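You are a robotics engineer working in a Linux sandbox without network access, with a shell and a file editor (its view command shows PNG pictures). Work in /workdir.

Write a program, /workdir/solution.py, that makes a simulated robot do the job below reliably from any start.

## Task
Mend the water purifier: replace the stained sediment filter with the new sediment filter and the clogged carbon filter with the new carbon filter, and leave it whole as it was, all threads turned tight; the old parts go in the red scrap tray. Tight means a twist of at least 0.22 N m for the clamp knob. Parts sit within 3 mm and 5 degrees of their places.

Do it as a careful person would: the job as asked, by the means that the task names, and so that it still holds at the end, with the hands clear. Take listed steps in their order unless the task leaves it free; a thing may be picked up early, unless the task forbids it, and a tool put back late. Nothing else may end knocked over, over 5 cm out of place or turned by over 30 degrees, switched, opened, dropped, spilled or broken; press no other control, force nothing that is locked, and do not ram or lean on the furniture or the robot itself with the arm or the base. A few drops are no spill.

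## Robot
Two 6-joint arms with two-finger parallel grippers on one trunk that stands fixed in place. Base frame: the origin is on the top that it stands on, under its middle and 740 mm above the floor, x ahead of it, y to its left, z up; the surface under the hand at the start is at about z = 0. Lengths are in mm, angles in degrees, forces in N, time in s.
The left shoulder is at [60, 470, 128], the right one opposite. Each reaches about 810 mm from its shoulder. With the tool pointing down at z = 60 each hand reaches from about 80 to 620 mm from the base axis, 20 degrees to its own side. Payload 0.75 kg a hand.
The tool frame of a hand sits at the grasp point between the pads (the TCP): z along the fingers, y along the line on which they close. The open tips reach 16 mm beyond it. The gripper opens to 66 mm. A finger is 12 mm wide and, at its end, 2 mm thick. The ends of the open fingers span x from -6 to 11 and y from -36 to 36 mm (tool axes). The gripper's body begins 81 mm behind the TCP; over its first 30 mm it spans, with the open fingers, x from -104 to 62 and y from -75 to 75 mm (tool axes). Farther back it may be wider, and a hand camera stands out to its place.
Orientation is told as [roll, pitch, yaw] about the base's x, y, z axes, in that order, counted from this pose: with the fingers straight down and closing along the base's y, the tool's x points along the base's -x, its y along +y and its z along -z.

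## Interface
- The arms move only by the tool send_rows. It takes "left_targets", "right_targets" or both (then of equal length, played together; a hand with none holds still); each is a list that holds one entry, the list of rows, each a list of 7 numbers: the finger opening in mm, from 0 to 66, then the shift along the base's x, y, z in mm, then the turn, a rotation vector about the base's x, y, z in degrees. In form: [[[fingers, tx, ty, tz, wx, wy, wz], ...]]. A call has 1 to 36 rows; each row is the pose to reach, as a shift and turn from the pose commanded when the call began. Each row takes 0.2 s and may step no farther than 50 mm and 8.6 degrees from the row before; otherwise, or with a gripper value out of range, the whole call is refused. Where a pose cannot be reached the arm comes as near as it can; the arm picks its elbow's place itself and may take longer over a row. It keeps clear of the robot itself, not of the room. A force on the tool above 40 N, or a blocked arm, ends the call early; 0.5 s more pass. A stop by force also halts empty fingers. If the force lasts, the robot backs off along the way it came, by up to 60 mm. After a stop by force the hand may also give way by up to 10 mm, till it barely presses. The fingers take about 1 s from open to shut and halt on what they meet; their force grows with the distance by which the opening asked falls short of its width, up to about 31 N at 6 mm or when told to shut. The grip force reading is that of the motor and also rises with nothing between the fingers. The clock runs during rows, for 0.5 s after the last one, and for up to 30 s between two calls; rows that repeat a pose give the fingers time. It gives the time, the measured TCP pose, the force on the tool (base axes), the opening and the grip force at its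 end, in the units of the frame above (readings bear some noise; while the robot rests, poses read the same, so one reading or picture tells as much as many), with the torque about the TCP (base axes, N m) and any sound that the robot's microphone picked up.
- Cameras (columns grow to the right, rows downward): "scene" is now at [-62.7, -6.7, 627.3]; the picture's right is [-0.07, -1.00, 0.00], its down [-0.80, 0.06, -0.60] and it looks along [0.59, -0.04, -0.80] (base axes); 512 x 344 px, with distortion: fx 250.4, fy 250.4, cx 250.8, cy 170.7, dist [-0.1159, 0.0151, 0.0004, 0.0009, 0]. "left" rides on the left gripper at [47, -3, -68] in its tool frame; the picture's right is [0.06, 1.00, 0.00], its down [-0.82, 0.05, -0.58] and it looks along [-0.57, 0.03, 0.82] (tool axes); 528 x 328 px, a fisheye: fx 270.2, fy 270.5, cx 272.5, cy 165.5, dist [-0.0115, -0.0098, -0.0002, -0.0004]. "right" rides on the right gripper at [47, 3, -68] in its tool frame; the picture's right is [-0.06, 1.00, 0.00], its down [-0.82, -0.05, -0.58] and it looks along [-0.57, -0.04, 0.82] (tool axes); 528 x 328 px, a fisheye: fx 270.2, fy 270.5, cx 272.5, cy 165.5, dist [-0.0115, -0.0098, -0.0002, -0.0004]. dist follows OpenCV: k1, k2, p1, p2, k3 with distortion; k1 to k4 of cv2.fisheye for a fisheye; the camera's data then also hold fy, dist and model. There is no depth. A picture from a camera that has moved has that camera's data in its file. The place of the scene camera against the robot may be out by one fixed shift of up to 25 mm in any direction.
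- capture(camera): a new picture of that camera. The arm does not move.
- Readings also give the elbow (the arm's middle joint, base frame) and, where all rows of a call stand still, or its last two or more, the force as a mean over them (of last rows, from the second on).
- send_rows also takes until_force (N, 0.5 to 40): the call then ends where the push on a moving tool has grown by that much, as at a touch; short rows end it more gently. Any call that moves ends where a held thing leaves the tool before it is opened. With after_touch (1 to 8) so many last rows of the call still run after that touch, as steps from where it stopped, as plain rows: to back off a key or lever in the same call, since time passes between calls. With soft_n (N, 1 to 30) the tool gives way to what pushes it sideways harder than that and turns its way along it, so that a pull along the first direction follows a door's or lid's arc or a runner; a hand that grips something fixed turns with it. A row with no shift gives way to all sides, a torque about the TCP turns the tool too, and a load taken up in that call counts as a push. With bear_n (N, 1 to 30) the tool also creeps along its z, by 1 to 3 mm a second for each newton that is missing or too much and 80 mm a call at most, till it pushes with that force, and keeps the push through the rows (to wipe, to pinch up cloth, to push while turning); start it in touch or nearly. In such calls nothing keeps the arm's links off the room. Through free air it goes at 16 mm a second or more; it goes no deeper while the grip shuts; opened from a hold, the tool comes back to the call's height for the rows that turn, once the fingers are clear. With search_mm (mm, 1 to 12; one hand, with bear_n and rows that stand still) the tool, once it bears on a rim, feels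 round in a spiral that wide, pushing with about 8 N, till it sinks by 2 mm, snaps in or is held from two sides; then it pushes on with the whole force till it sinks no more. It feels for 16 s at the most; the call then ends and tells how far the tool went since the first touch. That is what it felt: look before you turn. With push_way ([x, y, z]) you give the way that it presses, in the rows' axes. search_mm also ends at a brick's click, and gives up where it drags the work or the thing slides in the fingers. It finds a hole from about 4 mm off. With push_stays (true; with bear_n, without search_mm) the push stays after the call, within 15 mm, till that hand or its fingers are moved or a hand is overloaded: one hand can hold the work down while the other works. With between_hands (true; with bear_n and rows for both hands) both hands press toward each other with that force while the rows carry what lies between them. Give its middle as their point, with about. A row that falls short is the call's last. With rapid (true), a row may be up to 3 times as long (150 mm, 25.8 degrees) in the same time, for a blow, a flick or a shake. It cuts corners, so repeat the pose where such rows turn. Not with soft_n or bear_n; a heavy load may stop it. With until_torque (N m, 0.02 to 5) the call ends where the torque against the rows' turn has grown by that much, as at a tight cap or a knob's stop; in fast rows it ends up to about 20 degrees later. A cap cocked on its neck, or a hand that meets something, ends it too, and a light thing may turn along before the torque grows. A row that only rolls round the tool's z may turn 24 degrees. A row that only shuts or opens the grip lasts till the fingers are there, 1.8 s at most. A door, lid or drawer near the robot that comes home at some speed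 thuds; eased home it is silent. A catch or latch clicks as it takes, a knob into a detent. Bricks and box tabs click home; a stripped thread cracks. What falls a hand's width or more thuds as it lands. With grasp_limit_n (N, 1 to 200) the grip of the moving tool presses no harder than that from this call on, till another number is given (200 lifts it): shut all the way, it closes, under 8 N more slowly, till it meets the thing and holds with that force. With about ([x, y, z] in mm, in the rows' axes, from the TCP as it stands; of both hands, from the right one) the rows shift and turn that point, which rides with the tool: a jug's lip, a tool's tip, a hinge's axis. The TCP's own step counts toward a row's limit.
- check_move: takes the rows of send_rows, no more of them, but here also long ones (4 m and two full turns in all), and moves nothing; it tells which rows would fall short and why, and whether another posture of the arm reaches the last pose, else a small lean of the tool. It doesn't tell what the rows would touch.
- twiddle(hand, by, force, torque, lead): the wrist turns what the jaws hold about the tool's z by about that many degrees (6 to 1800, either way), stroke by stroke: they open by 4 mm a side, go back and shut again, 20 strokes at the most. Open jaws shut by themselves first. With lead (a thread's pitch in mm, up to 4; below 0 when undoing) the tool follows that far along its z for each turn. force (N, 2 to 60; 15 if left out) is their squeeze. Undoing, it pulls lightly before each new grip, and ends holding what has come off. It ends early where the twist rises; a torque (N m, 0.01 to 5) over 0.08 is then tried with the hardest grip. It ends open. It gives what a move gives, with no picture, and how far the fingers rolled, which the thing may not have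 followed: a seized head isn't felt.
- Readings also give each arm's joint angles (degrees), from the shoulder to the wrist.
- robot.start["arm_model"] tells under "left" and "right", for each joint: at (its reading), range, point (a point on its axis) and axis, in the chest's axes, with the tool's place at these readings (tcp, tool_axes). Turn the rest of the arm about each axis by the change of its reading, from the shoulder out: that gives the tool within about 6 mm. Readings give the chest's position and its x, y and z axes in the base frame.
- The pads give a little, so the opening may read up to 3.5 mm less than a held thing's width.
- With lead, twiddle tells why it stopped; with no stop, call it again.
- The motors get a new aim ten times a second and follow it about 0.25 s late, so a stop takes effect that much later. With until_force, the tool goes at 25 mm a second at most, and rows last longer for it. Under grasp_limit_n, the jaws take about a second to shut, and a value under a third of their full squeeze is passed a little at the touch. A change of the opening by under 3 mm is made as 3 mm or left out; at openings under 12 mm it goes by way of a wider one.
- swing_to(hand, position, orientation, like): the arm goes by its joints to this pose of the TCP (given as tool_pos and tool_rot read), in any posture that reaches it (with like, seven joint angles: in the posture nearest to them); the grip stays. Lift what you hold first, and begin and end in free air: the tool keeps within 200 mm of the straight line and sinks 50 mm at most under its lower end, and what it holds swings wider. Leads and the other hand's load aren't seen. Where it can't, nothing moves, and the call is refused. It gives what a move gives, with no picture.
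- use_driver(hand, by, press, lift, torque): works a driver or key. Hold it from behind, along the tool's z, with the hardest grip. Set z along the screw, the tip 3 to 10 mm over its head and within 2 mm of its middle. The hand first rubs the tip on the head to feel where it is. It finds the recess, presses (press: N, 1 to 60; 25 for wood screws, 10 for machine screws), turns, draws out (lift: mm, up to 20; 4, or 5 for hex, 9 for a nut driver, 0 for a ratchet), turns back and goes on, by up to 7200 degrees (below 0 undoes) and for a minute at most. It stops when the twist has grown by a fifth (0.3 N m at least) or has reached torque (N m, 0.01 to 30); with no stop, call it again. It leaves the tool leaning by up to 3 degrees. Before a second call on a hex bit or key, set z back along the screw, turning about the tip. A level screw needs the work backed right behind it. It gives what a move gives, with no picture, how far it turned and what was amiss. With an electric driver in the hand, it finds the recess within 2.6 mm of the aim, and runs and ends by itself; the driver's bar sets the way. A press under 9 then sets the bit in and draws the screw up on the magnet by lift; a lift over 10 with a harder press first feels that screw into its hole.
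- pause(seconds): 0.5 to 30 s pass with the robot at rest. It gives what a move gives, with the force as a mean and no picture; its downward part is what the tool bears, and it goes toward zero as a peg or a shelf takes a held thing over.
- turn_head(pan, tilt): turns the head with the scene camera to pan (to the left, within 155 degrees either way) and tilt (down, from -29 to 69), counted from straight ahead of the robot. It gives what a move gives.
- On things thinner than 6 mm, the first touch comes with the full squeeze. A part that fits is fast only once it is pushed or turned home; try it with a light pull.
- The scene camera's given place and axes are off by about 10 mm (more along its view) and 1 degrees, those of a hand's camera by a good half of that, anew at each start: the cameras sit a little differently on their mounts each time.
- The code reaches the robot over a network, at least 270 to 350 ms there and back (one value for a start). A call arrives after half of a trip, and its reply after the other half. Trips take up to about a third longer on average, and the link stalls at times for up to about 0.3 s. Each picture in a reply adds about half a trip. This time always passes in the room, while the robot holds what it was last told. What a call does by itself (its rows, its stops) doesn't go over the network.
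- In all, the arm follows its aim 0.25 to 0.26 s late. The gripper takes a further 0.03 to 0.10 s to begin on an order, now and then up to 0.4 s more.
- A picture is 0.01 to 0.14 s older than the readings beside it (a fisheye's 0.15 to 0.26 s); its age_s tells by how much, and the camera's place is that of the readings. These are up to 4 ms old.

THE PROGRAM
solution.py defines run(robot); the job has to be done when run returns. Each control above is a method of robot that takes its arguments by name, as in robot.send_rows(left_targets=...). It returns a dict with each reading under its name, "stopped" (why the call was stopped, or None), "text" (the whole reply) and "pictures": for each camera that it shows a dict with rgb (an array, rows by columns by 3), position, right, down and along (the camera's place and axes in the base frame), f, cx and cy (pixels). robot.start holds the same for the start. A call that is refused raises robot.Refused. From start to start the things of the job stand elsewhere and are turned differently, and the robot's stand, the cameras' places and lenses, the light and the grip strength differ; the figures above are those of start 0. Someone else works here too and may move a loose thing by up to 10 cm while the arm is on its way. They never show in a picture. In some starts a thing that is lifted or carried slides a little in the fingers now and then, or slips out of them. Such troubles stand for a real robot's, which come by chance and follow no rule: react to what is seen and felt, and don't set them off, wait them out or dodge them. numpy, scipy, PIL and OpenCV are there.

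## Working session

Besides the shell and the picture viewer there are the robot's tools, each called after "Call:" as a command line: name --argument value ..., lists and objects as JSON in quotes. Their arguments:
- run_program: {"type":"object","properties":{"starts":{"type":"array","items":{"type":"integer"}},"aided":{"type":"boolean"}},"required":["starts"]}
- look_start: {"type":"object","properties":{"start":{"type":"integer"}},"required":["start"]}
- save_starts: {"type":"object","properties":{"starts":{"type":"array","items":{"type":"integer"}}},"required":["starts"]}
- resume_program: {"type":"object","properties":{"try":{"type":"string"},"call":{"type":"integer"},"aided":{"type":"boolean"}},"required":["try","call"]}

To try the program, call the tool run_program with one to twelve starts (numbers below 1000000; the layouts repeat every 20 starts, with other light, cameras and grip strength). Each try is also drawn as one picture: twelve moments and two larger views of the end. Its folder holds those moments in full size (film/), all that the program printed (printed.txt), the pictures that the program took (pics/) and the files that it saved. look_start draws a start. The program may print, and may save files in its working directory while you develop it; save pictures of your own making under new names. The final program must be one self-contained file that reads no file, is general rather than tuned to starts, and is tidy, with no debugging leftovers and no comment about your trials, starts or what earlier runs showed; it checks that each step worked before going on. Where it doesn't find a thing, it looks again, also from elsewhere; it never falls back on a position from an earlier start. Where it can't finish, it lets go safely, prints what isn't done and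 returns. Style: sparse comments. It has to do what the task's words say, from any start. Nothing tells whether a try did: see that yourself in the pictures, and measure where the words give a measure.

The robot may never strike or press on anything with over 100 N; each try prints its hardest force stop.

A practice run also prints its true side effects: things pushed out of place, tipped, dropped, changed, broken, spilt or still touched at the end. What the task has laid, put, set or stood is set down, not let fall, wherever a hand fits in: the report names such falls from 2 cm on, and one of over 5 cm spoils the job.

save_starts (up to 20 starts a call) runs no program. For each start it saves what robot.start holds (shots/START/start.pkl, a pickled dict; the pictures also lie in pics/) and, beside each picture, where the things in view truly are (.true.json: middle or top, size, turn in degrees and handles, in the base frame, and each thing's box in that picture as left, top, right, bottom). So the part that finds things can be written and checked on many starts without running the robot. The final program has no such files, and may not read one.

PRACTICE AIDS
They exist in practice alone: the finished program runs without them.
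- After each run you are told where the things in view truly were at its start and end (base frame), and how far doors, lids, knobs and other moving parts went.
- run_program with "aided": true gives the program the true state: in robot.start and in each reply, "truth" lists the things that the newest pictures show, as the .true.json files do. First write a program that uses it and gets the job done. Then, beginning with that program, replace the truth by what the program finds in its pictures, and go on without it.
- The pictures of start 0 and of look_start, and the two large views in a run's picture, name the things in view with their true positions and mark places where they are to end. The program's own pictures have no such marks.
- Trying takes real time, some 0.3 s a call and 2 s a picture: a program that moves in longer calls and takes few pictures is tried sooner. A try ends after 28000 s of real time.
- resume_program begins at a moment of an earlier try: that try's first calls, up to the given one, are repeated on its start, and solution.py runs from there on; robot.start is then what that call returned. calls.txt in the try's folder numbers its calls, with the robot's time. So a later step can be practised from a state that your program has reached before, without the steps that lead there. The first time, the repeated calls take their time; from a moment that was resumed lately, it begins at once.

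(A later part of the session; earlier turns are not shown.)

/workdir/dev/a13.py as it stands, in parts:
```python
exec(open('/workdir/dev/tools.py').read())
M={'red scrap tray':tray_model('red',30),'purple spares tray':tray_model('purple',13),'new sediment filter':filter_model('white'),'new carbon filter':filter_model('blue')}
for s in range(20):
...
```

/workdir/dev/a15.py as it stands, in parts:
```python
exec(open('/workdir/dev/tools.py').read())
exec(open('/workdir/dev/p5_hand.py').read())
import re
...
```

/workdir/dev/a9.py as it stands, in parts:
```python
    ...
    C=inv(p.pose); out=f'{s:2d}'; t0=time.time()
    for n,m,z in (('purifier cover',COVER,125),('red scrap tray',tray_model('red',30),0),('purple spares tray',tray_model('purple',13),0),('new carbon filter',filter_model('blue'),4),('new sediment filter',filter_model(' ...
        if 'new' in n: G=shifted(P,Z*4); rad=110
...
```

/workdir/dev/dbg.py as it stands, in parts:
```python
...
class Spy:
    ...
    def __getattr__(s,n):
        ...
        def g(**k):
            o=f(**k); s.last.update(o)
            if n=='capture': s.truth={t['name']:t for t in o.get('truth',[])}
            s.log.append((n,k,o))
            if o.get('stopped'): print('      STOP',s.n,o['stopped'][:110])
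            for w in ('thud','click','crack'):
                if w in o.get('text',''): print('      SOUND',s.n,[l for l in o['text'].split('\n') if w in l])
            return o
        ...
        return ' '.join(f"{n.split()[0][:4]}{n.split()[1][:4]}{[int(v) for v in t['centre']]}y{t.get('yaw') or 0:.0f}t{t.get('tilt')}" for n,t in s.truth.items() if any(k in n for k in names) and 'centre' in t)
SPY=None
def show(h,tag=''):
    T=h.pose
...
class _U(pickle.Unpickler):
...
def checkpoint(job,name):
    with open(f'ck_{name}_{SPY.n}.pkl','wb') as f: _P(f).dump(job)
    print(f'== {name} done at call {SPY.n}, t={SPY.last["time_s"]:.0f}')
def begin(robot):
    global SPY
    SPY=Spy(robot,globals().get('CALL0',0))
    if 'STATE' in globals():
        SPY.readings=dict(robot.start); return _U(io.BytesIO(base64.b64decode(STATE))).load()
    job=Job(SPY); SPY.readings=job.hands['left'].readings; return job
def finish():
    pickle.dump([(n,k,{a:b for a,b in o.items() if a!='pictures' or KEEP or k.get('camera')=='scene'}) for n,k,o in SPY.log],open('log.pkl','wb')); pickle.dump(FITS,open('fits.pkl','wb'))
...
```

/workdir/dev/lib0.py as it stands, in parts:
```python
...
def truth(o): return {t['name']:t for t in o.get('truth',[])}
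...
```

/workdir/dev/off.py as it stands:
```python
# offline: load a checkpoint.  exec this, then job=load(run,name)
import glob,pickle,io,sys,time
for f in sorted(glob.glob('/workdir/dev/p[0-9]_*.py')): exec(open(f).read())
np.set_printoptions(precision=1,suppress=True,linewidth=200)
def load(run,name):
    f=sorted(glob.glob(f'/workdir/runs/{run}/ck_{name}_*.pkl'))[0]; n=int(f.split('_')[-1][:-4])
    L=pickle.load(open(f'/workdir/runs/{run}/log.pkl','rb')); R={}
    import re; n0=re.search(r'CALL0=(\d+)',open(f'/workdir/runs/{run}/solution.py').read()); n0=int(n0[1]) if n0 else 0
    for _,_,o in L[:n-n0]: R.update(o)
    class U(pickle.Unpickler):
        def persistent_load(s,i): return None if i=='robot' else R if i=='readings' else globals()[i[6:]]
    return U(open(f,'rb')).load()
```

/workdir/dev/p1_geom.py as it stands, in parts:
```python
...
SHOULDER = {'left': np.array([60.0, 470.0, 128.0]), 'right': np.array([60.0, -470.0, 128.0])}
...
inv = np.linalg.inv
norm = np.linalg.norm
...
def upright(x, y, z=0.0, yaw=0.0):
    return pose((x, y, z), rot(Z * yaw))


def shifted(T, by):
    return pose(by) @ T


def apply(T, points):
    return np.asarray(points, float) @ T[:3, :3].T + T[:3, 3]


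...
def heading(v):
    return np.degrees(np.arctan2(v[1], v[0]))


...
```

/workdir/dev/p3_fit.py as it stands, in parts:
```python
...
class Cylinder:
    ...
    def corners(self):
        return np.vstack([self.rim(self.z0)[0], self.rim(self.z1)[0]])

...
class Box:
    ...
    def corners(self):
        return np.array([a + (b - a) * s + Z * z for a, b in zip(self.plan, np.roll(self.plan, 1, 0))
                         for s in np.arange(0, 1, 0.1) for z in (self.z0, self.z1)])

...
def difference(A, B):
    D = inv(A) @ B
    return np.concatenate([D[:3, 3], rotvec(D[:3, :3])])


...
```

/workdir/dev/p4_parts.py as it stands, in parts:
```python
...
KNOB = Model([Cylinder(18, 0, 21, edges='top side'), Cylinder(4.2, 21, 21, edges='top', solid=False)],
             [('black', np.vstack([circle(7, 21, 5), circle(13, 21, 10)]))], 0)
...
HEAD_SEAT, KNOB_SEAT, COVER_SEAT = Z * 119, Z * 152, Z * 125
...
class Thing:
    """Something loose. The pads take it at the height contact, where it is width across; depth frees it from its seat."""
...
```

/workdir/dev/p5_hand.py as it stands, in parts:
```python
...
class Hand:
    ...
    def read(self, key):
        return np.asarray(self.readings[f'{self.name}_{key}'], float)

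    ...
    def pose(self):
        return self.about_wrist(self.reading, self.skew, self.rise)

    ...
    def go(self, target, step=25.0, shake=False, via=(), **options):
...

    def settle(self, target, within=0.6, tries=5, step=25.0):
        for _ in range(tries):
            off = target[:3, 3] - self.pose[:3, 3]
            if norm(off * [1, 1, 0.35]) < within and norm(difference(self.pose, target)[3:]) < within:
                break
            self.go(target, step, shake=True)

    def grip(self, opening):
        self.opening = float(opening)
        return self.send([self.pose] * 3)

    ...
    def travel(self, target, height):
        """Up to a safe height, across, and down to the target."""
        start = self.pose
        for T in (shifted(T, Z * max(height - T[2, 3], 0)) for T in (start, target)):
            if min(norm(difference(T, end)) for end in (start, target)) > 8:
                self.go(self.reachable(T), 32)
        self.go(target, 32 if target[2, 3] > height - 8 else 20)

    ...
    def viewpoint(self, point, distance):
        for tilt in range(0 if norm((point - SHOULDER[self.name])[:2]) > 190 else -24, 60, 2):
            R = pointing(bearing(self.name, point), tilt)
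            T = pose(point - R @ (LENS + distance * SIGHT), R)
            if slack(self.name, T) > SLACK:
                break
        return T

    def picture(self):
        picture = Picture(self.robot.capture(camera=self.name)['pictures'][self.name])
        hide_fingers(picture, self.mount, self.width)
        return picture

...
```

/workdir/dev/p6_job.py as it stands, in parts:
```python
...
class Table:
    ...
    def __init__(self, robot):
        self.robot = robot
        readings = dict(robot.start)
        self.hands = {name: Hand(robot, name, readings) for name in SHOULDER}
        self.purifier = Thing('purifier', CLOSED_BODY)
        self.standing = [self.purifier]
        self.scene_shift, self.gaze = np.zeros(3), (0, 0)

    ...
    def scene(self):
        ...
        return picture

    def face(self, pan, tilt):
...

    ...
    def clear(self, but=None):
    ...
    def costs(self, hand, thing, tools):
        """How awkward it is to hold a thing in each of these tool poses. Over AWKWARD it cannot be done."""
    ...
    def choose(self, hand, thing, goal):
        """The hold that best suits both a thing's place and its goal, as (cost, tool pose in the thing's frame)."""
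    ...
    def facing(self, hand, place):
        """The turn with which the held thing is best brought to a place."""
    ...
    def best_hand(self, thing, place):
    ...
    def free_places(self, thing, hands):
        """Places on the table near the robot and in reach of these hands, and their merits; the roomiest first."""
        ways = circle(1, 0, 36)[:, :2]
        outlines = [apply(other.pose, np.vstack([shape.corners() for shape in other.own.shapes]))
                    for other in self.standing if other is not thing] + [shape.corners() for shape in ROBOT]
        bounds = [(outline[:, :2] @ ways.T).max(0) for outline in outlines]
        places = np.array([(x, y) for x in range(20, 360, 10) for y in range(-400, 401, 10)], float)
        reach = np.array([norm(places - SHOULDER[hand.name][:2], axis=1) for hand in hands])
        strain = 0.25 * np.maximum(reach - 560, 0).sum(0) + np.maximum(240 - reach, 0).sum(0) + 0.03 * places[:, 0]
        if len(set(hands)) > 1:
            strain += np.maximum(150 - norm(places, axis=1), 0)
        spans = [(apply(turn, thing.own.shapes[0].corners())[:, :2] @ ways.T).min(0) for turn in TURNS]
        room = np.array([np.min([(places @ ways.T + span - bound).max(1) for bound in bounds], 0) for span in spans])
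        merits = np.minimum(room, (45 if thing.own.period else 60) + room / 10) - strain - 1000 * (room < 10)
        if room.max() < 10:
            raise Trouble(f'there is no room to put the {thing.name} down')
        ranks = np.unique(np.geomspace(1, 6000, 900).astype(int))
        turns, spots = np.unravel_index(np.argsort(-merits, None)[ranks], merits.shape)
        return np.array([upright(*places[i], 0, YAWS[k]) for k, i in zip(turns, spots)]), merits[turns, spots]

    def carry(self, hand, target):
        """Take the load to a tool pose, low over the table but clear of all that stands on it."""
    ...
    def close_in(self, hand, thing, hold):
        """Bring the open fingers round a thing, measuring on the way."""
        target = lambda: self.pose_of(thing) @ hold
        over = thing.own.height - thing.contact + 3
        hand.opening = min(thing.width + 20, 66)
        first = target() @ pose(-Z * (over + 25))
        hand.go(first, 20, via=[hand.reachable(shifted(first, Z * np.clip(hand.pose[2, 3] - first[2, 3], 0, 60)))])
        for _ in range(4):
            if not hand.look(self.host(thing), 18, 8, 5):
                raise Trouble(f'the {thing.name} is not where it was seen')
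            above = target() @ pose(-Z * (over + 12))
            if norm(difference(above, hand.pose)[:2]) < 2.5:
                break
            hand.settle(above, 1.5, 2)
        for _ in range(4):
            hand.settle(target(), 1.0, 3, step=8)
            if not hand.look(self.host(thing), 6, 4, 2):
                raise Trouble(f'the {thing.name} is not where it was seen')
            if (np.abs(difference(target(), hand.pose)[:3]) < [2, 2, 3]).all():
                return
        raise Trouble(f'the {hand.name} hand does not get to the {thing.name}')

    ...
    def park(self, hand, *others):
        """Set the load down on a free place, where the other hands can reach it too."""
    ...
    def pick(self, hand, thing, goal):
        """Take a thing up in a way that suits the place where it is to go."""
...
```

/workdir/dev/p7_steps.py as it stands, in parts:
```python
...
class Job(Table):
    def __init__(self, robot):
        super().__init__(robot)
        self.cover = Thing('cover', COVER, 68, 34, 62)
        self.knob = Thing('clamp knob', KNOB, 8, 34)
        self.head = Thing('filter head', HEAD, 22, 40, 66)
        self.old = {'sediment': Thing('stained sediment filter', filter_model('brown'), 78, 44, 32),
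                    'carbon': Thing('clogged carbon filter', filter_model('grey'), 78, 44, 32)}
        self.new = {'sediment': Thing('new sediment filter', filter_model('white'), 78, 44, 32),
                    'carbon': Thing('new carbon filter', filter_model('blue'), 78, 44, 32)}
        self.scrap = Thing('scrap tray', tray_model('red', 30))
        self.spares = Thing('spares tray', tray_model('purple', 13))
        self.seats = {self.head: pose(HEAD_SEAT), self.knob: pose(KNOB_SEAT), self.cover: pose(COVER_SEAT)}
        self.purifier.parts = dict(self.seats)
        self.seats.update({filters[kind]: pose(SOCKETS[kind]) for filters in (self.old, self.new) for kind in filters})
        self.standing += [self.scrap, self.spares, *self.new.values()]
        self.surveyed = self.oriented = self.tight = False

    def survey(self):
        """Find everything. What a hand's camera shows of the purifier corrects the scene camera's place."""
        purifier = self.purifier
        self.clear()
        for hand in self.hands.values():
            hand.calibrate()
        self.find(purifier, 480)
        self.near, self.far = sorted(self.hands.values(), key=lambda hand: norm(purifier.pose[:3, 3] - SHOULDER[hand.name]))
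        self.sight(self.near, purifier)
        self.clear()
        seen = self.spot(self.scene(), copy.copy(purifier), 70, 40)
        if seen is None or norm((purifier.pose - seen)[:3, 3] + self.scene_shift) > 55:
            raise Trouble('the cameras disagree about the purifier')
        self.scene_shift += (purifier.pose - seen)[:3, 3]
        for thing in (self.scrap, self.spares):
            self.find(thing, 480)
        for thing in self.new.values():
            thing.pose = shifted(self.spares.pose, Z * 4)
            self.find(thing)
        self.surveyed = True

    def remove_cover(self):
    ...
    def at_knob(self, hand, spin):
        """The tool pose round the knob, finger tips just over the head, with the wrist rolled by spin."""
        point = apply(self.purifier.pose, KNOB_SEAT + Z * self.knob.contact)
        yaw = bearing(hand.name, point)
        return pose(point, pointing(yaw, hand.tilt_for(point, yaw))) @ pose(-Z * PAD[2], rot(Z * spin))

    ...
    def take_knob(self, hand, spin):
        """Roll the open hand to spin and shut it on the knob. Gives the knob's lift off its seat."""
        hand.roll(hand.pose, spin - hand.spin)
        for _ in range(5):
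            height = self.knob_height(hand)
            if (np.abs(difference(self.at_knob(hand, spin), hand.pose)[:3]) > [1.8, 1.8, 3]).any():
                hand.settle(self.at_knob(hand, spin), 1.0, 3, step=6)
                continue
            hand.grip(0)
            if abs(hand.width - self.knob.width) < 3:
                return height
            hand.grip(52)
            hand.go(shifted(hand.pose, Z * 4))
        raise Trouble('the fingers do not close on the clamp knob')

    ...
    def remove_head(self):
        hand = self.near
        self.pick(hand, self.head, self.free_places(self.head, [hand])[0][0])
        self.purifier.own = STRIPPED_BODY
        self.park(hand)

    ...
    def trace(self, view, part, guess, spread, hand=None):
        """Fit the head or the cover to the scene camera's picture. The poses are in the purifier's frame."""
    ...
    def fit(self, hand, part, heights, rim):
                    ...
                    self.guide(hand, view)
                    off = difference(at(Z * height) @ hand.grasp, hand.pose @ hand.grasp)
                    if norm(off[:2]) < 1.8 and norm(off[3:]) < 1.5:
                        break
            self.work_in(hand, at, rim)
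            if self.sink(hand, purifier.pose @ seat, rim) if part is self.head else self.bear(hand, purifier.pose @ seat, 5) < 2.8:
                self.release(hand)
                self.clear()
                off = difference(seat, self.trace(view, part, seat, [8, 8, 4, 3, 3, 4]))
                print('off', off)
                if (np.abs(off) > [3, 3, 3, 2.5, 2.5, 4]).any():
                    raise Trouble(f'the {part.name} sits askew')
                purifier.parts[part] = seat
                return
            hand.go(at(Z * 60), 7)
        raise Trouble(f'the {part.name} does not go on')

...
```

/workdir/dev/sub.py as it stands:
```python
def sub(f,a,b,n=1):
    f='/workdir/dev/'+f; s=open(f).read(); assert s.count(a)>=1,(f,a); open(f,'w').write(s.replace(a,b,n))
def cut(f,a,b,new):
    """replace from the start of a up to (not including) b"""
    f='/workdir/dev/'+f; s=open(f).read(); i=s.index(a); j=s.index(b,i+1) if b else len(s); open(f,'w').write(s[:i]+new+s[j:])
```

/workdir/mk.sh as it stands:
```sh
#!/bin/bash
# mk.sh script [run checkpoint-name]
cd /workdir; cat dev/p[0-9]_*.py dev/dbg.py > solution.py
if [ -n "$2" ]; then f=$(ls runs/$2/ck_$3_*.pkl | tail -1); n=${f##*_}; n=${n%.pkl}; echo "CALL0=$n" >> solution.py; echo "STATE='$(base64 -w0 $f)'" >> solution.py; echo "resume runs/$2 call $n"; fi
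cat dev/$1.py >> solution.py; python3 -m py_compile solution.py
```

```bash
cd /workdir; cat > /tmp/ed2.py <<'EOF'
exec(open('/workdir/dev/sub.py').read())
sub('p5_hand.py','''            if norm(off * [1, 1, 0.35]) < within and norm(difference(self.pose, target)[3:]) < within:
                break
            self.go(target, step, shake=True)''','''            if norm(off * [1, 1, 0.25]) < within and norm(difference(self.pose, target)[3:]) < within:
                break
            self.go(shifted(target, -Z * np.clip(0.25 * off[2], -2, 2)), step, shake=True)''')
sub('p5_hand.py','def settle(self, target, within=0.6, tries=5, step=25.0):','def settle(self, target, within, tries, step=25.0):')
sub('p6_job.py','hand.settle(target(), 1.0, 3, step=8)','hand.settle(target(), 1.1, 3, step=8)')
sub('p6_job.py','< [2, 2, 3]).all()','< [2, 2, 4.4]).all()')
sub('p7_steps.py','> [1.8, 1.8, 3]).any()','> [1.8, 1.8, 4.8]).any()')
sub('p7_steps.py','spin), 1.0, 3, step=6)','spin), 1.1, 3, step=6)')
sub('p7_steps.py','''        point = apply(self.purifier.pose, KNOB_SEAT + Z * self.knob.contact)
        yaw''','''        point = apply(self.purifier.pose, (KNOB_SEAT + self.purifier.parts[self.knob][:3, 3]) / 2 + Z * self.knob.contact)
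        yaw''')
sub('p7_steps.py',"Thing('clamp knob', KNOB, 8, 34)","Thing('clamp knob', KNOB, 9, 34)")
sub('p7_steps.py','for _ in range(5):\n            height = self.knob_height','for _ in range(6):\n            height = self.knob_height')
sub('p6_job.py','for other in self.standing if other is not thing] + [shape.corners()','for other in self.standing + self.reserved if other is not thing] + [shape.corners()')
sub('p6_job.py','self.standing = [self.purifier]\n','self.standing, self.reserved = [self.purifier], []\n')
sub('p6_job.py','''        strain = 0.25 * np.maximum(reach - 560, 0).sum(0) + np.maximum(240 - reach, 0).sum(0) + 0.03 * places[:, 0]
''','''        strain = np.interp(reach, [120, 240, 560, 610, 900], [120, 0, 0, 12, 600]).sum(0) + 0.03 * places[:, 0]
''')
sub('p7_steps.py','''        self.surveyed = True
''','''        self.head.pose = self.free_places(self.head, [self.near])[0][0]
        self.reserved, self.surveyed = [self.head], True
''')
sub('p7_steps.py','''        self.pick(hand, self.head, self.free_places(self.head, [hand])[0][0])
''','''        self.reserved = []
        self.pick(hand, self.head, self.free_places(self.head, [hand])[0][0])
''')
EOF
python3 /tmp/ed2.py; cat > dev/a16.py <<'EOF'
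exec(open('/workdir/dev/off.py').read())
import json
class R: pass
def world(s):
    r=R(); r.start=pickle.load(open(f'/workdir/shots/{s}/start.pkl','rb')); j=Job(r)
    t={x['name']:x for x in json.load(open(glob.glob(f'/workdir/shots/{s}/pics/*scene.true.json')[0]))['things']}
    put=lambda th,n,z: setattr(th,'pose',upright(*t[n]['centre'][:2],z,t[n]['yaw']))
    put(j.purifier,'purifier cover',0); put(j.scrap,'red scrap tray',0); put(j.spares,'purple spares tray',0)
    for k in j.new: put(j.new[k],f'new {k} filter',4)
    j.near,j.far=sorted(j.hands.values(),key=lambda h:norm(j.purifier.pose[:3,3]-SHOULDER[h.name]))
    return j
if __name__=='__main__':
  for s in range(20):
    j=world(s); j.head.pose=j.free_places(j.head,[j.near])[0][0]; j.reserved=[j.head]; out=[]
    for part,h in ((j.cover,j.far),(j.knob,j.near),(j.head,j.near)):
        if part is j.head: j.reserved=[]
        P,M=j.free_places(part,[h]); c,H=j.choose(h,part,P[0])
        j.purifier.parts.pop(part); h.held,h.grasp=part,inv(H)
        v=M-j.costs(h,part,P@inv(h.grasp)); part.pose=P[v.argmax()]; j.standing.append(part)
        out.append(f'{part.name[-5:]} {part.pose[:2,3]} m{M[v.argmax()]:.0f} c{c:.0f}')
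    print(s,j.near.name,j.purifier.pose[:2,3],*out)
EOF
python3 dev/a16.py
```

```text
0 right [264. -94.] cover [ 20. 230.] m54 c16  knob [130.  80.] m61 c11  head [  20. -230.] m51 c9
1 right [241.  -6.] cover [ 20. 230.] m53 c3  knob [ 180. -230.] m58 c11  head [  20. -210.] m51 c8
2 right [229. -72.] cover [ 20. 230.] m54 c9  knob [ 350. -260.] m50 c11  head [  20. -230.] m50 c7
3 left [356.  23.] cover [  20. -230.] m54 c10  knob [180. 260.] m62 c13  head [ 20. 230.] m52 c10
4 left [285.  84.] cover [  20. -180.] m46 c17  knob [ 180. -110.] m53 c13  head [ 20. 230.] m54 c7
5 left [383.  22.] cover [  20. -220.] m53 c16  knob [150.  70.] m64 c13  head [ 20. 230.] m53 c12
6 left [268.   1.] cover [  20. -230.] m54 c6  knob [200. 260.] m63 c9  head [ 20. 230.] m53 c8
7 right [267. -41.] cover [ 20. 230.] m54 c6  knob [ 200. -270.] m61 c11  head [  20. -230.] m53 c8
8 left [211.  17.] cover [  20. -230.] m51 c4  knob [200. 250.] m59 c10  head [ 20. 230.] m52 c8
9 right [303. -10.] cover [ 20. 230.] m52 c9  knob [ 210. -280.] m64 c10  head [  20. -230.] m54 c8
10 right [229. -16.] cover [ 20. 230.] m51 c6  knob [ 200. -270.] m61 c10  head [  20. -230.] m52 c9
11 right [280. -51.] cover [ 20. 230.] m52 c11  knob [ 210. -280.] m62 c10  head [  20. -230.] m52 c8
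12 right [214. -25.] cover [ 20. 220.] m52 c6  knob [ 200. -270.] m61 c10  head [  20. -230.] m52 c8
13 left [216.  30.] cover [  20. -230.] m53 c9  knob [200. 260.] m61 c11  head [ 20. 230.] m51 c8
14 left [295.  16.] cover [  20. -230.] m54 c11  knob [200. 260.] m63 c11  head [ 20. 220.] m54 c8
15 left [341.  25.] cover [  20. -230.] m53 c13  knob [200. 270.] m63 c14  head [ 20. 230.] m53 c7
16 left [349.  77.] cover [  20. -220.] m51 c19  knob [160. -80.] m65 c9  head [ 20. 230.] m54 c7
17 right [301. -67.] cover [ 60. 220.] m52 c13  knob [ 190. -270.] m60 c11  head [  20. -220.] m51 c8
18 left [333.  17.] cover [  20. -230.] m54 c13  knob [140. -80.] m62 c17  head [ 20. 230.] m54 c8
19 right [331. -51.] cover [ 20. 230.] m53 c16  knob [140.  80.] m63 c10  head [  20. -230.] m53 c9
```

```bash
cd /workdir; cat > /tmp/ed3.py <<'EOF'
exec(open('/workdir/dev/sub.py').read())
sub('p7_steps.py','''                off = difference(seat, self.trace(view, part, seat, [8, 8, 4, 3, 3, 4]))
                print('off', off)
                if (np.abs(off) > [3, 3, 3, 2.5, 2.5, 4]).any():
''','''                play = 0.3 if part is self.head else 8
                off = difference(seat, self.trace(view, part, seat, [play, play, 4, 3, 3, 4]))
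                print('off', off)
                if (np.abs(off) > [3.5, 3.5, 4, 2.5, 2.5, 4]).any():
''')
sub('dbg.py','''            o=f(**k); s.last.update(o)
''','''            drop=n=='send_rows' and dropping(k)
            o=f(**k); s.last.update(o)
            if drop:
                s.log.append((n,k,o)); k={drop:[[[0.]*7]*3]}; o=f(**k); s.last.update(o)
''')
sub('dbg.py','SPY=None\n','''SPY=None; DROPS={}; JOB=[]
def dropping(k):
    key=next(x for x in k if 'targets' in x); h=JOB[0].hands[key.split('_')[0]]
    if not h.held or not DROPS.get(h.held.name) or len(k)>1: return
    rows=np.array(k[key][0]); run=np.cumsum(norm(np.diff(rows[:,1:4],axis=0,prepend=0),axis=1)); D=DROPS[h.held.name]
    if run[-1]<D[0]: D[0]-=run[-1]; return
    i=int(np.argmax(run>=D.pop(0))); rows=np.vstack([rows,[rows[-1]]*3])[:min(i+3,36)]; rows[i:,0]=66; k[key]=[rows.tolist()]; print('   DROP',h.held.name); return key
''')
sub('dbg.py',"return _U(io.BytesIO(base64.b64decode(STATE))).load()","JOB.append(_U(io.BytesIO(base64.b64decode(STATE))).load()); return JOB[0]")
sub('dbg.py',"job=Job(SPY); ","job=Job(SPY); JOB.append(job); ")
EOF
python3 /tmp/ed3.py; cat > dev/e25.py <<'EOF'
KEEP=True
def record(job,hand,thing):
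    W=hand.pose@hand.grasp; hand.held=None; hand.grip(66); job.robot.pause(seconds=2)
    thing.pose=W; job.clear(); job.face(np.clip(heading(W[:2,3]+[60,0]),-70,70),62); job.scene(); a=SPY.n
    t=SPY.truth.get(thing.name) or SPY.truth.get('purifier '+thing.name) or {}
    hand.travel(hand.viewpoint(W[:3,3]*[1,1,0]+Z*40,300),260); hand.picture()
    t=SPY.truth.get(thing.name) or SPY.truth.get('purifier '+thing.name) or t
    print('OUTCOME',thing.name,W[:3,3],{k:t.get(k) for k in('centre','yaw','tilt','foot_top_z')})
    checkpoint(job,'drop%d'%a)
def run(robot):
    job=begin(robot); rng=np.random.default_rng(int(robot.start['pictures']['scene']['rgb'].sum()))
    try:
        job.survey()
        for th in (*job.new.values(),job.cover):
            d=rng.uniform(60,170) if th is job.cover else rng.uniform(30,150); DROPS[th.name]=[d]; print('DIST',d)
            hand=job.far if th is job.cover else job.best_hand(th,th.pose)
            try:
                if th is job.cover: job.remove_cover()
                else:
                    goal=shifted(job.purifier.pose,np.array([-70,80*hand.side,60]))
                    job.pick(hand,th,job.free_places(th,[hand])[0][0]); job.carry(hand,goal@job.facing(hand,goal)@inv(hand.grasp)); job.park(hand)
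            except Slipped: record(job,hand,th)
            except Trouble as e: print('TROUBLE',e); hand.grip(66)
    finally: finish(); print('.'*2500)
EOF
./mk.sh e25
```

```text
(no output)
```

Call:
run_program --starts '[0,1,2,4,5,6,7,8,9,11]' --aided true

```text
start 0: the program crashed; ended at 32 s after 19 calls; force stops 0; side effects: none; picture: runs/037_start0/film.png
truly, at the start (base frame, mm): water purifier middle [245.0, -114.0, 83.0], turned -132.0 degrees; new sediment filter middle [299.0, 289.0, 54.0], turned -87.0 degrees; new carbon filter middle [302.0, 217.0, 54.0], turned -87.0 degrees; membrane filter middle [267.0, -147.0, 76.0], turned -132.0 degrees; mineral filter middle [318.0, -91.0, 76.0], turned -132.0 degrees; purifier cover middle [264.0, -94.0, 164.0], turned -132.0 degrees; stained sediment filter middle [261.0, -40.0, 76.0], turned -132.0 degrees; clogged carbon filter middle [210.0, -96.0, 76.0], turned -132.0 degrees; scrap top [302.0, -334.0, 4.0], turned -90.0 degrees; red scrap tray middle [302.0, -334.0, 15.0], turned -90.0 degrees; blue shorts middle [461.0, 478.0, 34.0], its own corners (two of the hem, then the upper outer ends) [[471.0, 524.0, 1.0], [342.0, 515.0, 1.0], [343.0, 410.0, 6.0], [491.0, 385.0, 2.0]], the middle of its top edge [385.0, 458.0, 1.0], 18% lying open; purple spares tray middle [300.0, 253.0, 7.0], turned -87.0 degrees; purifier leaflet middle [549.0, -86.0, 133.0], turned -90.0 degrees
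truly, at the end (base frame, mm): water purifier middle [245.0, -114.0, 83.0], turned -132.0 degrees; new sediment filter middle [299.0, 289.0, 54.0], turned -87.0 degrees; new carbon filter middle [302.0, 217.0, 54.0], turned -87.0 degrees; membrane filter middle [267.0, -147.0, 76.0], turned -132.0 degrees; purifier cover middle [264.0, -94.0, 164.0], turned -132.0 degrees; stained sediment filter middle [261.0, -40.0, 76.0], turned -132.0 degrees; clogged carbon filter middle [210.0, -96.0, 76.0], turned -132.0 degrees; scrap top [302.0, -334.0, 4.0], turned -90.0 degrees; red scrap tray middle [302.0, -334.0, 15.0], turned -90.0 degrees; purple spares tray middle [300.0, 253.0, 7.0], turned -87.0 degrees; blue shorts middle [461.0, 478.0, 34.0], its own corners (two of the hem, then the upper outer ends) [[471.0, 524.0, 1.0], [342.0, 515.0, 1.0], [343.0, 410.0, 6.0], [491.0, 385.0, 2.0]], the middle of its top edge [385.0, 458.0, 1.0], 18% lying open
.....................................................................................................................................................................................................................................................................................................................................................................................................................................................................................................................................................................................................................................................................................................................................................................................................................................................................................................................................................................................................................................................................................................................................................................................................................................................................................................................................................................................................................................................................................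..................................................................................................................................................................................................................................................................................................................................................................................................................................................................................................................
Traceback (most recent call last):
  File "solution.py", line 1571, in run
    job.survey()
    ~~~~~~~~~~^^
  File "solution.py", line 1150, in survey
    self.find(thing, 480)
    ~~~~~~~~~^^^^^^^^^^^^
  File "solution.py", line 877, in find
    raise Trouble(f'the {thing.name} is not to be seen')
<run_path>.Trouble: the spares tray is not to be seen

start 1: the program ran to its end; ended at 175 s after 81 calls; force stops 0; side effects: none; picture: runs/037_start1/film.png
truly, at the start (base frame, mm): water purifier middle [259.0, -27.0, 83.0], turned -49.0 degrees; new sediment filter middle [346.0, 339.0, 54.0], turned -90.0 degrees; new carbon filter middle [346.0, 267.0, 54.0], turned -90.0 degrees; mineral filter middle [245.0, 48.0, 76.0], turned -49.0 degrees; purifier cover middle [241.0, -6.0, 164.0], turned -49.0 degrees; stained sediment filter middle [188.0, -2.0, 76.0], turned -49.0 degrees; clogged carbon filter middle [238.0, -59.0, 76.0], turned -49.0 degrees; scrap top [324.0, -295.0, 4.0], turned -111.0 degrees; red scrap tray middle [324.0, -295.0, 15.0], turned -111.0 degrees; purple spares tray middle [346.0, 303.0, 7.0], turned -90.0 degrees; purifier leaflet middle [545.0, -5.0, 133.0], turned -89.0 degrees
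truly, at the end (base frame, mm): water purifier middle [259.0, -27.0, 83.0], turned -49.0 degrees; new sediment filter middle [328.0, 338.0, 54.0], turned -84.0 degrees; new carbon filter middle [367.0, 313.0, 54.0], turned -60.0 degrees; mineral filter middle [245.0, 48.0, 76.0], turned -49.0 degrees; filter head middle [241.0, -6.0, 135.0], turned -49.0 degrees; purifier cover middle [367.0, 189.0, 39.0], turned 0.0 degrees; clamp knob middle [241.0, -6.0, 162.0], turned -49.0 degrees; stained sediment filter middle [188.0, -2.0, 76.0], turned -49.0 degrees; clogged carbon filter middle [238.0, -59.0, 76.0], turned -49.0 degrees; scrap top [324.0, -295.0, 4.0], turned -111.0 degrees; red scrap tray middle [324.0, -295.0, 15.0], turned -111.0 degrees; purple spares tray middle [346.0, 303.0, 7.0], turned -90.0 degrees; purifier leaflet middle [545.0, -5.0, 133.0], turned -89.0 degrees
..........................................................................................................................................................................................................................................................................................................................................................................................................................................................................................................................................................................................................................................................................................................................................................................................................................................................................................................................................................................................................................................................................................................................................................................................................................................................................................................................................................................................................................................................................................................................................................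.........................................................................................................................................................................................................................................................................................................................................................................................................................................................................................................................................................................................................................................................................................................................................................................................................................................................................................................................................................................................................................................

start 2: the program ran to its end; ended at 175 s after 80 calls; force stops 0; side effects: none; picture: runs/037_start2/film.png
truly, at the start (base frame, mm): water purifier middle [251.0, -89.0, 83.0], turned -39.0 degrees; new sediment filter middle [286.0, 212.0, 54.0], turned 13.0 degrees; new carbon filter middle [350.0, 154.0, 54.0], turned -57.0 degrees; membrane filter middle [283.0, -66.0, 76.0], turned -39.0 degrees; mineral filter middle [224.0, -18.0, 76.0], turned -39.0 degrees; purifier cover middle [229.0, -72.0, 164.0], turned -39.0 degrees; stained sediment filter middle [176.0, -77.0, 76.0], turned -39.0 degrees; clogged carbon filter middle [235.0, -125.0, 76.0], turned -39.0 degrees; scrap top [284.0, -423.0, 4.0], turned -52.0 degrees; blue shorts middle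 [461.0, 428.0, 34.0], its own corners (two of the hem, then the upper outer ends) [[471.0, 474.0, 1.0], [342.0, 465.0, 1.0], [343.0, 360.0, 6.0], [491.0, 335.0, 2.0]], the middle of its top edge [385.0, 408.0, 1.0], 18% lying open; red scrap tray middle [284.0, -423.0, 15.0], turned -52.0 degrees; purifier leaflet middle [562.0, -103.0, 133.0], turned -88.0 degrees; purple spares tray middle [330.0, 185.0, 7.0], turned -57.0 degrees
truly, at the end (base frame, mm): water purifier middle [251.0, -89.0, 83.0], turned -39.0 degrees; new sediment filter middle [344.0, 247.0, 32.0], turned -64.0 degrees; new carbon filter middle [339.0, 158.0, 54.0], turned -56.0 degrees; membrane filter middle [283.0, -66.0, 76.0], turned -39.0 degrees; mineral filter middle [224.0, -18.0, 76.0], turned -39.0 degrees; filter head middle [229.0, -72.0, 135.0], turned -39.0 degrees; purifier cover middle [103.0, 243.0, 39.0], turned 62.0 degrees; clamp knob middle [229.0, -72.0, 162.0], turned -39.0 degrees; stained sediment filter middle [176.0, -77.0, 76.0], turned -39.0 degrees; clogged carbon filter middle [235.0, -125.0, 76.0], turned -39.0 degrees; scrap top [284.0, -423.0, 4.0], turned -52.0 degrees; red scrap tray middle [284.0, -423.0, 15.0], turned -52.0 degrees; purple spares tray middle [329.0, 187.0, 7.0], turned -58.0 degrees
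................................................................................................................................................................................................................................................................................................................................................................................................................................................................................................................................................................................................................................................................................................................................................................................................................................................................................................................................................................................................................................................................................................................................................................................................................................................................................................................................................................................................................................................................................................................................................................................................................................................................................................................................................................................................................................................................................................................................................................................................................................................................................................................................................................................................................................................................................................................................................................................................................................................................................................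...................................................................................................

start 4: the program ran to its end; ended at 179 s after 81 calls; force stops 0; side effects: none; picture: runs/037_start4/film.png
truly, at the start (base frame, mm): water purifier middle [289.0, 56.0, 83.0], turned -82.0 degrees; new sediment filter middle [285.0, 332.0, 54.0], turned -94.0 degrees; new carbon filter middle [281.0, 261.0, 54.0], turned -94.0 degrees; membrane filter middle [328.0, 52.0, 76.0], turned -82.0 degrees; mineral filter middle [318.0, 127.0, 76.0], turned -82.0 degrees; filter head middle [285.0, 84.0, 135.0], turned -82.0 degrees; purifier cover middle [285.0, 84.0, 164.0], turned -82.0 degrees; stained sediment filter middle [242.0, 116.0, 76.0], turned -82.0 degrees; clogged carbon filter middle [253.0, 41.0, 76.0], turned -82.0 degrees; scrap top [226.0, -266.0, 4.0], turned -82.0 degrees; purple spares tray middle [283.0, 296.0, 7.0], turned -94.0 degrees; red scrap tray middle [226.0, -266.0, 15.0], turned -82.0 degrees; blue shorts middle [411.0, 528.0, 34.0], its own corners (two of the hem, then the upper outer ends) [[421.0, 574.0, 1.0], [292.0, 565.0, 1.0], [293.0, 461.0, 6.0], [441.0, 435.0, 2.0]], the middle of its top edge [335.0, 508.0, 1.0], 18% lying open; purifier leaflet middle [504.0, -56.0, 133.0], turned -89.0 degrees
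truly, at the end (base frame, mm): water purifier middle [289.0, 56.0, 83.0], turned -82.0 degrees; new sediment filter middle [142.0, 294.0, 22.0], turned -94.0 degrees; new carbon filter middle [279.0, 260.0, 54.0], turned -94.0 degrees; membrane filter middle [328.0, 52.0, 76.0], turned -82.0 degrees; mineral filter middle [318.0, 127.0, 76.0], turned -82.0 degrees; filter head middle [285.0, 84.0, 135.0], turned -82.0 degrees; purifier cover middle [177.0, -58.0, 75.0], turned -93.0 degrees; clamp knob middle [285.0, 84.0, 162.0], turned -82.0 degrees; stained sediment filter middle [242.0, 116.0, 76.0], turned -82.0 degrees; clogged carbon filter middle [253.0, 41.0, 76.0], turned -82.0 degrees; scrap top [226.0, -266.0, 4.0], turned -82.0 degrees; purifier leaflet middle [504.0, -56.0, 133.0], turned -89.0 degrees; red scrap tray middle [226.0, -266.0, 15.0], turned -82.0 degrees; purple spares tray middle [283.0, 297.0, 7.0], turned -94.0 degrees; blue shorts middle [411.0, 528.0, 34.0], its own corners (two of the hem, then the upper outer ends) [[421.0, 574.0, 1.0], [292.0, 565.0, 1.0], [293.0, 461.0, 6.0], [441.0, 435.0, 2.0]], the middle of its top edge [335.0, 508.0, 1.0], 18% lying open
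................................................................................................................................................................................................................................................................................................................................................................................................................................................................................................................................................................................................................................................................................................................................................................................................................................................................................................................................................................................................................................................................................................................................................................................................................................................................................................................................................................................................................................................................................................................................................................................................................................................................................................................................................................................................................................................................................................................................................................................................................................................................................................................................................................................................................................................................................................................................................................................................................................................................................................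...................................................................................................

start 5: the program ran to its end; ended at 179 s after 79 calls; force stops 0; side effects: none; picture: runs/037_start5/film.png
truly, at the start (base frame, mm): water purifier middle [365.0, 1.0, 83.0], turned -130.0 degrees; new sediment filter middle [360.0, 324.0, 54.0], turned -86.0 degrees; new carbon filter middle [365.0, 252.0, 54.0], turned -86.0 degrees; membrane filter middle [388.0, -32.0, 76.0], turned -130.0 degrees; purifier cover middle [383.0, 22.0, 164.0], turned -130.0 degrees; stained sediment filter middle [378.0, 75.0, 76.0], turned -130.0 degrees; clogged carbon filter middle [329.0, 17.0, 76.0], turned -130.0 degrees; scrap top [407.0, -240.0, 4.0], turned -77.0 degrees; purple spares tray middle [363.0, 288.0, 7.0], turned -86.0 degrees; red scrap tray middle [407.0, -240.0, 15.0], turned -77.0 degrees; purifier leaflet middle [616.0, 23.0, 133.0], turned -88.0 degrees
truly, at the end (base frame, mm): water purifier middle [365.0, 1.0, 83.0], turned -130.0 degrees; new sediment filter middle [319.0, 299.0, 54.0], turned -82.0 degrees; new carbon filter middle [348.0, 241.0, 54.0], turned -87.0 degrees; membrane filter middle [388.0, -32.0, 76.0], turned -130.0 degrees; purifier cover middle [380.0, 18.0, 168.0], turned -130.0 degrees; stained sediment filter middle [378.0, 75.0, 76.0], turned -130.0 degrees; clogged carbon filter middle [329.0, 17.0, 76.0], turned -130.0 degrees; scrap top [407.0, -240.0, 4.0], turned -77.0 degrees; red scrap tray middle [407.0, -240.0, 15.0], turned -77.0 degrees; purple spares tray middle [363.0, 288.0, 7.0], turned -86.0 degrees; purifier leaflet middle [616.0, 23.0, 133.0], turned -88.0 degrees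; blue shorts middle [511.0, 528.0, 34.0], its own corners (two of the hem, then the upper outer ends) [[521.0, 574.0, 1.0], [392.0, 565.0, 1.0], [393.0, 460.0, 6.0], [541.0, 435.0, 2.0]], the middle of its top edge [435.0, 508.0, 1.0], 18% lying open
....................................................................................................................................................................................................................................................................................................................................................................................................................................................................................................................................................................................................................................................................................................................................................................................................................................................................................................................................................................................................................................................................................................................................................................................................................................................................................................................................................................................................................................................................................................................................................................................................................................................................................................................................................................................................................................................................................................................................................................................................................................................................................................................................................................................................................................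...............................................................................................................................................................................................................................................................................................................................................................

start 6: the program ran to its end; ended at 182 s after 83 calls; force stops 0; side effects: none; picture: runs/037_start6/film.png
truly, at the start (base frame, mm): water purifier middle [252.0, -22.0, 83.0], turned -125.0 degrees; new sediment filter middle [385.0, 326.0, 54.0], turned -81.0 degrees; new carbon filter middle [397.0, 255.0, 54.0], turned -81.0 degrees; purifier cover middle [268.0, 1.0, 164.0], turned -125.0 degrees; stained sediment filter middle [258.0, 53.0, 76.0], turned -125.0 degrees; clogged carbon filter middle [215.0, -9.0, 76.0], turned -125.0 degrees; scrap top [330.0, -288.0, 4.0], turned -113.0 degrees; red scrap tray middle [330.0, -288.0, 15.0], turned -113.0 degrees; purple spares tray middle [391.0, 291.0, 7.0], turned -81.0 degrees; purifier leaflet middle [612.0, 96.0, 133.0], turned -88.0 degrees
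truly, at the end (base frame, mm): water purifier middle [252.0, -22.0, 83.0], turned -125.0 degrees; new sediment filter middle [489.0, 359.0, 30.0], turned -86.0 degrees; new carbon filter middle [395.0, 290.0, 26.0], turned -91.0 degrees; membrane filter middle [278.0, -52.0, 76.0], turned -125.0 degrees; filter head middle [268.0, 1.0, 135.0], turned -125.0 degrees; purifier cover middle [265.0, 301.0, 41.0], turned 109.0 degrees; clamp knob middle [268.0, 1.0, 162.0], turned -125.0 degrees; stained sediment filter middle [258.0, 53.0, 76.0], turned -125.0 degrees; clogged carbon filter middle [215.0, -9.0, 76.0], turned -125.0 degrees; scrap top [330.0, -288.0, 4.0], turned -113.0 degrees; red scrap tray middle [330.0, -288.0, 15.0], turned -113.0 degrees; purple spares tray middle [392.0, 291.0, 7.0], turned -80.0 degrees; purifier leaflet middle [612.0, 96.0, 133.0], turned -88.0 degrees
...................................................................................................................................................................................................................................................................................................................................................................................................................................................................................................................................................................................................................................................................................................................................................................................................................................................................................................................................................................................................................................................................................................................................................................................................................................................................................................................................................................................................................................................................................................................................................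................................................................................................................................................................................................................................................................................................................................................................................................................................................................................................................................................................................................................................................................................................................................................................................................................................................................................................................................................................................................................................................

start 7: the program ran to its end; ended at 180 s after 82 calls; force stops 0; side effects: none; picture: runs/037_start7/film.png
truly, at the start (base frame, mm): water purifier middle [283.0, -64.0, 83.0], turned -55.0 degrees; new sediment filter middle [376.0, 289.0, 54.0], turned -86.0 degrees; new carbon filter middle [360.0, 218.0, 54.0], turned -52.0 degrees; mineral filter middle [276.0, 12.0, 76.0], turned -55.0 degrees; purifier cover middle [267.0, -41.0, 164.0], turned -55.0 degrees; stained sediment filter middle [214.0, -32.0, 76.0], turned -55.0 degrees; clogged carbon filter middle [258.0, -94.0, 76.0], turned -55.0 degrees; scrap top [375.0, -345.0, 4.0], turned -80.0 degrees; blue shorts middle [511.0, 478.0, 34.0], its own corners (two of the hem, then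 the upper outer ends) [[521.0, 524.0, 1.0], [392.0, 515.0, 1.0], [393.0, 410.0, 6.0], [541.0, 385.0, 2.0]], the middle of its top edge [435.0, 458.0, 1.0], 18% lying open; red scrap tray middle [375.0, -345.0, 15.0], turned -80.0 degrees; purple spares tray middle [379.0, 253.0, 7.0], turned -86.0 degrees; purifier leaflet middle [589.0, -97.0, 133.0], turned -87.0 degrees
truly, at the end (base frame, mm): water purifier middle [283.0, -64.0, 83.0], turned -55.0 degrees; new sediment filter middle [369.0, 294.0, 54.0], turned -87.0 degrees; new carbon filter middle [217.0, 197.0, 22.0], turned 93.0 degrees; mineral filter middle [276.0, 12.0, 76.0], turned -55.0 degrees; filter head middle [267.0, -41.0, 135.0], turned -55.0 degrees; purifier cover middle [194.0, 272.0, 41.0], turned 84.0 degrees; clamp knob middle [267.0, -41.0, 162.0], turned -55.0 degrees; stained sediment filter middle [214.0, -32.0, 76.0], turned -55.0 degrees; clogged carbon filter middle [258.0, -94.0, 76.0], turned -55.0 degrees; scrap top [375.0, -345.0, 4.0], turned -80.0 degrees; red scrap tray middle [375.0, -345.0, 15.0], turned -80.0 degrees; purple spares tray middle [379.0, 253.0, 7.0], turned -86.0 degrees
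................................................................................................................................................................................................................................................................................................................................................................................................................................................................................................................................................................................................................................................................................................................................................................................................................................................................................................................................................................................................................................................................................................................................................................................................................................................................................................................................................................................................................................................................................................................................................................................................................................................................................................................................................................................................................................................................................................................................................................................................................................................................................................................................................................................................................................................................................................................................................................................................................................................................................................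...................................................................................................

start 8: the program ran to its end; ended at 173 s after 80 calls; force stops 0; side effects: none; picture: runs/037_start8/film.png
truly, at the start (base frame, mm): water purifier middle [231.0, -2.0, 83.0], turned -42.0 degrees; new sediment filter middle [338.0, 330.0, 54.0], turned -77.0 degrees; new carbon filter middle [369.0, 257.0, 54.0], turned -73.0 degrees; membrane filter middle [265.0, 19.0, 76.0], turned -42.0 degrees; mineral filter middle [208.0, 70.0, 76.0], turned -42.0 degrees; purifier cover middle [211.0, 17.0, 164.0], turned -42.0 degrees; stained sediment filter middle [157.0, 14.0, 76.0], turned -42.0 degrees; clogged carbon filter middle [213.0, -37.0, 76.0], turned -42.0 degrees; scrap top [462.0, -217.0, 4.0], turned -91.0 degrees; purple spares tray middle [359.0, 292.0, 7.0], turned -73.0 degrees; red scrap tray middle [462.0, -217.0, 15.0], turned -91.0 degrees; purifier leaflet middle [609.0, 93.0, 133.0], turned -85.0 degrees
truly, at the end (base frame, mm): water purifier middle [231.0, -2.0, 83.0], turned -42.0 degrees; new sediment filter middle [351.0, 310.0, 26.0], turned -73.0 degrees; new carbon filter middle [345.0, 254.0, 54.0], turned -71.0 degrees; mineral filter middle [208.0, 70.0, 76.0], turned -42.0 degrees; filter head middle [211.0, 17.0, 135.0], turned -42.0 degrees; purifier cover middle [191.0, -297.0, 39.0], turned 49.0 degrees; clamp knob middle [211.0, 17.0, 162.0], turned -42.0 degrees; stained sediment filter middle [157.0, 14.0, 76.0], turned -42.0 degrees; clogged carbon filter middle [213.0, -37.0, 76.0], turned -42.0 degrees; scrap top [462.0, -217.0, 4.0], turned -91.0 degrees; purple spares tray middle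 [359.0, 292.0, 7.0], turned -73.0 degrees; red scrap tray middle [462.0, -217.0, 15.0], turned -91.0 degrees; blue shorts middle [511.0, 528.0, 34.0], its own corners (two of the hem, then the upper outer ends) [[521.0, 574.0, 1.0], [392.0, 565.0, 1.0], [393.0, 460.0, 6.0], [541.0, 435.0, 2.0]], the middle of its top edge [435.0, 508.0, 1.0], 18% lying open
.......................................................................................................................................................................................................................................................................................................................................................................................................................................................................................................................................................................................................................................................................................................................................................................................................................................................................................................................................................................................................................................................................................................................................................................................................................................................................................................................................................................................................................................................................................................................................................................................................................................................................................................................................................................................................................................................................................................................................................................................................................................................................................................................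............................................................................................................................................................................................................................................................................................................................................................................................................................................................................

start 9: the program ran to its end; ended at 199 s after 90 calls; force stops 0; side effects: none; picture: runs/037_start9/film.png
truly, at the start (base frame, mm): water purifier middle [289.0, -34.0, 83.0], turned -120.0 degrees; new sediment filter middle [358.0, 323.0, 54.0], turned -88.0 degrees; new carbon filter middle [361.0, 251.0, 54.0], turned -88.0 degrees; purifier cover middle [303.0, -10.0, 164.0], turned -120.0 degrees; stained sediment filter middle [289.0, 42.0, 76.0], turned -120.0 degrees; clogged carbon filter middle [251.0, -24.0, 76.0], turned -120.0 degrees; scrap top [428.0, -292.0, 4.0], turned -61.0 degrees; purple spares tray middle [360.0, 287.0, 7.0], turned -88.0 degrees; red scrap tray middle [428.0, -292.0, 15.0], turned -61.0 degrees; purifier leaflet middle [611.0, 97.0, 133.0], turned -91.0 degrees
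truly, at the end (base frame, mm): water purifier middle [289.0, -34.0, 83.0], turned -120.0 degrees; new sediment filter middle [336.0, 309.0, 54.0], turned -86.0 degrees; new carbon filter middle [313.0, 236.0, 54.0], turned -87.0 degrees; membrane filter middle [316.0, -62.0, 76.0], turned -120.0 degrees; mineral filter middle [355.0, 3.0, 76.0], turned -120.0 degrees; filter head middle [303.0, -10.0, 135.0], turned -120.0 degrees; purifier cover middle [453.0, -161.0, 41.0], turned -164.0 degrees; clamp knob middle [303.0, -10.0, 162.0], turned -120.0 degrees; stained sediment filter middle [289.0, 42.0, 76.0], turned -120.0 degrees; clogged carbon filter middle [251.0, -24.0, 76.0], turned -120.0 degrees; scrap top [425.0, -296.0, 4.0], turned -59.0 degrees; purple spares tray middle [359.0, 287.0, 7.0], turned -87.0 degrees; red scrap tray middle [425.0, -296.0, 15.0], turned -59.0 degrees; blue shorts middle [511.0, 528.0, 34.0], its own corners (two of the hem, then the upper outer ends) [[521.0, 574.0, 1.0], [392.0, 565.0, 1.0], [393.0, 460.0, 6.0], [541.0, 435.0, 2.0]], the middle of its top edge [435.0, 508.0, 1.0], 18% lying open
......................................................................................................................................................................................................................................................................................................................................................................................................................................................................................................................................................................................................................................................................................................................................................................................................................................................................................................................................................................................................................................................................................................................................................................................................................................................................................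.............................................................................................................................................................................................................................................................................................................................................................................................................................................................................................................................................................................................................................................................................................................................................................................................................................................................................................................................................................................................................................................................................................................................................................................................................................................................................................................

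start 11: the program ran to its end; ended at 175 s after 80 calls; force stops 0; side effects: none; picture: runs/037_start11/film.png
truly, at the start (base frame, mm): water purifier middle [283.0, -79.0, 83.0], turned -83.0 degrees; new sediment filter middle [334.0, 329.0, 54.0], turned 177.0 degrees; new carbon filter middle [390.0, 261.0, 54.0], turned -84.0 degrees; membrane filter middle [322.0, -85.0, 76.0], turned -83.0 degrees; mineral filter middle [313.0, -9.0, 76.0], turned -83.0 degrees; purifier cover middle [280.0, -51.0, 164.0], turned -83.0 degrees; stained sediment filter middle [238.0, -18.0, 76.0], turned -83.0 degrees; clogged carbon filter middle [247.0, -94.0, 76.0], turned -83.0 degrees; scrap top [388.0, -345.0, 4.0], turned -118.0 degrees; red scrap tray middle [388.0, -345.0, 15.0], turned -118.0 degrees; blue shorts middle [511.0, 528.0, 34.0], its own corners (two of the hem, then the upper outer ends) [[521.0, 574.0, 1.0], [392.0, 565.0, 1.0], [393.0, 460.0, 6.0], [541.0, 435.0, 2.0]], the middle of its top edge [435.0, 508.0, 1.0], 18% lying open; purple spares tray middle [386.0, 296.0, 7.0], turned -84.0 degrees; purifier leaflet middle [607.0, -37.0, 133.0], turned -90.0 degrees
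truly, at the end (base frame, mm): water purifier middle [283.0, -79.0, 83.0], turned -83.0 degrees; new sediment filter middle [379.0, 317.0, 26.0], turned 97.0 degrees; new carbon filter middle [285.0, 138.0, 22.0], turned -25.0 degrees; mineral filter middle [313.0, -9.0, 76.0], turned -83.0 degrees; filter head middle [280.0, -51.0, 135.0], turned -83.0 degrees; purifier cover middle [76.0, 224.0, 39.0], turned -178.0 degrees; clamp knob middle [280.0, -51.0, 162.0], turned -83.0 degrees; stained sediment filter middle [238.0, -18.0, 76.0], turned -83.0 degrees; clogged carbon filter middle [247.0, -94.0, 76.0], turned -83.0 degrees; scrap top [388.0, -345.0, 4.0], turned -118.0 degrees; red scrap tray middle [388.0, -345.0, 15.0], turned -118.0 degrees; purple spares tray middle [383.0, 297.0, 7.0], turned -83.0 degrees; purifier leaflet middle [607.0, -37.0, 133.0], turned -90.0 degrees
.....................................................................................................................................................................................................................................................................................................................................................................................................................................................................................................................................................................................................................................................................................................................................................................................................................................................................................................................................................................................................................................................................................................................................................................................................................................................................................................................................................................................................................................................................................................................................................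..............................................................................................................................................................................................................................................................................................................................................................................................................................................................................................................................................................................................................................................................................................................................................................................................................................................................................................................................................................................................................................................
```

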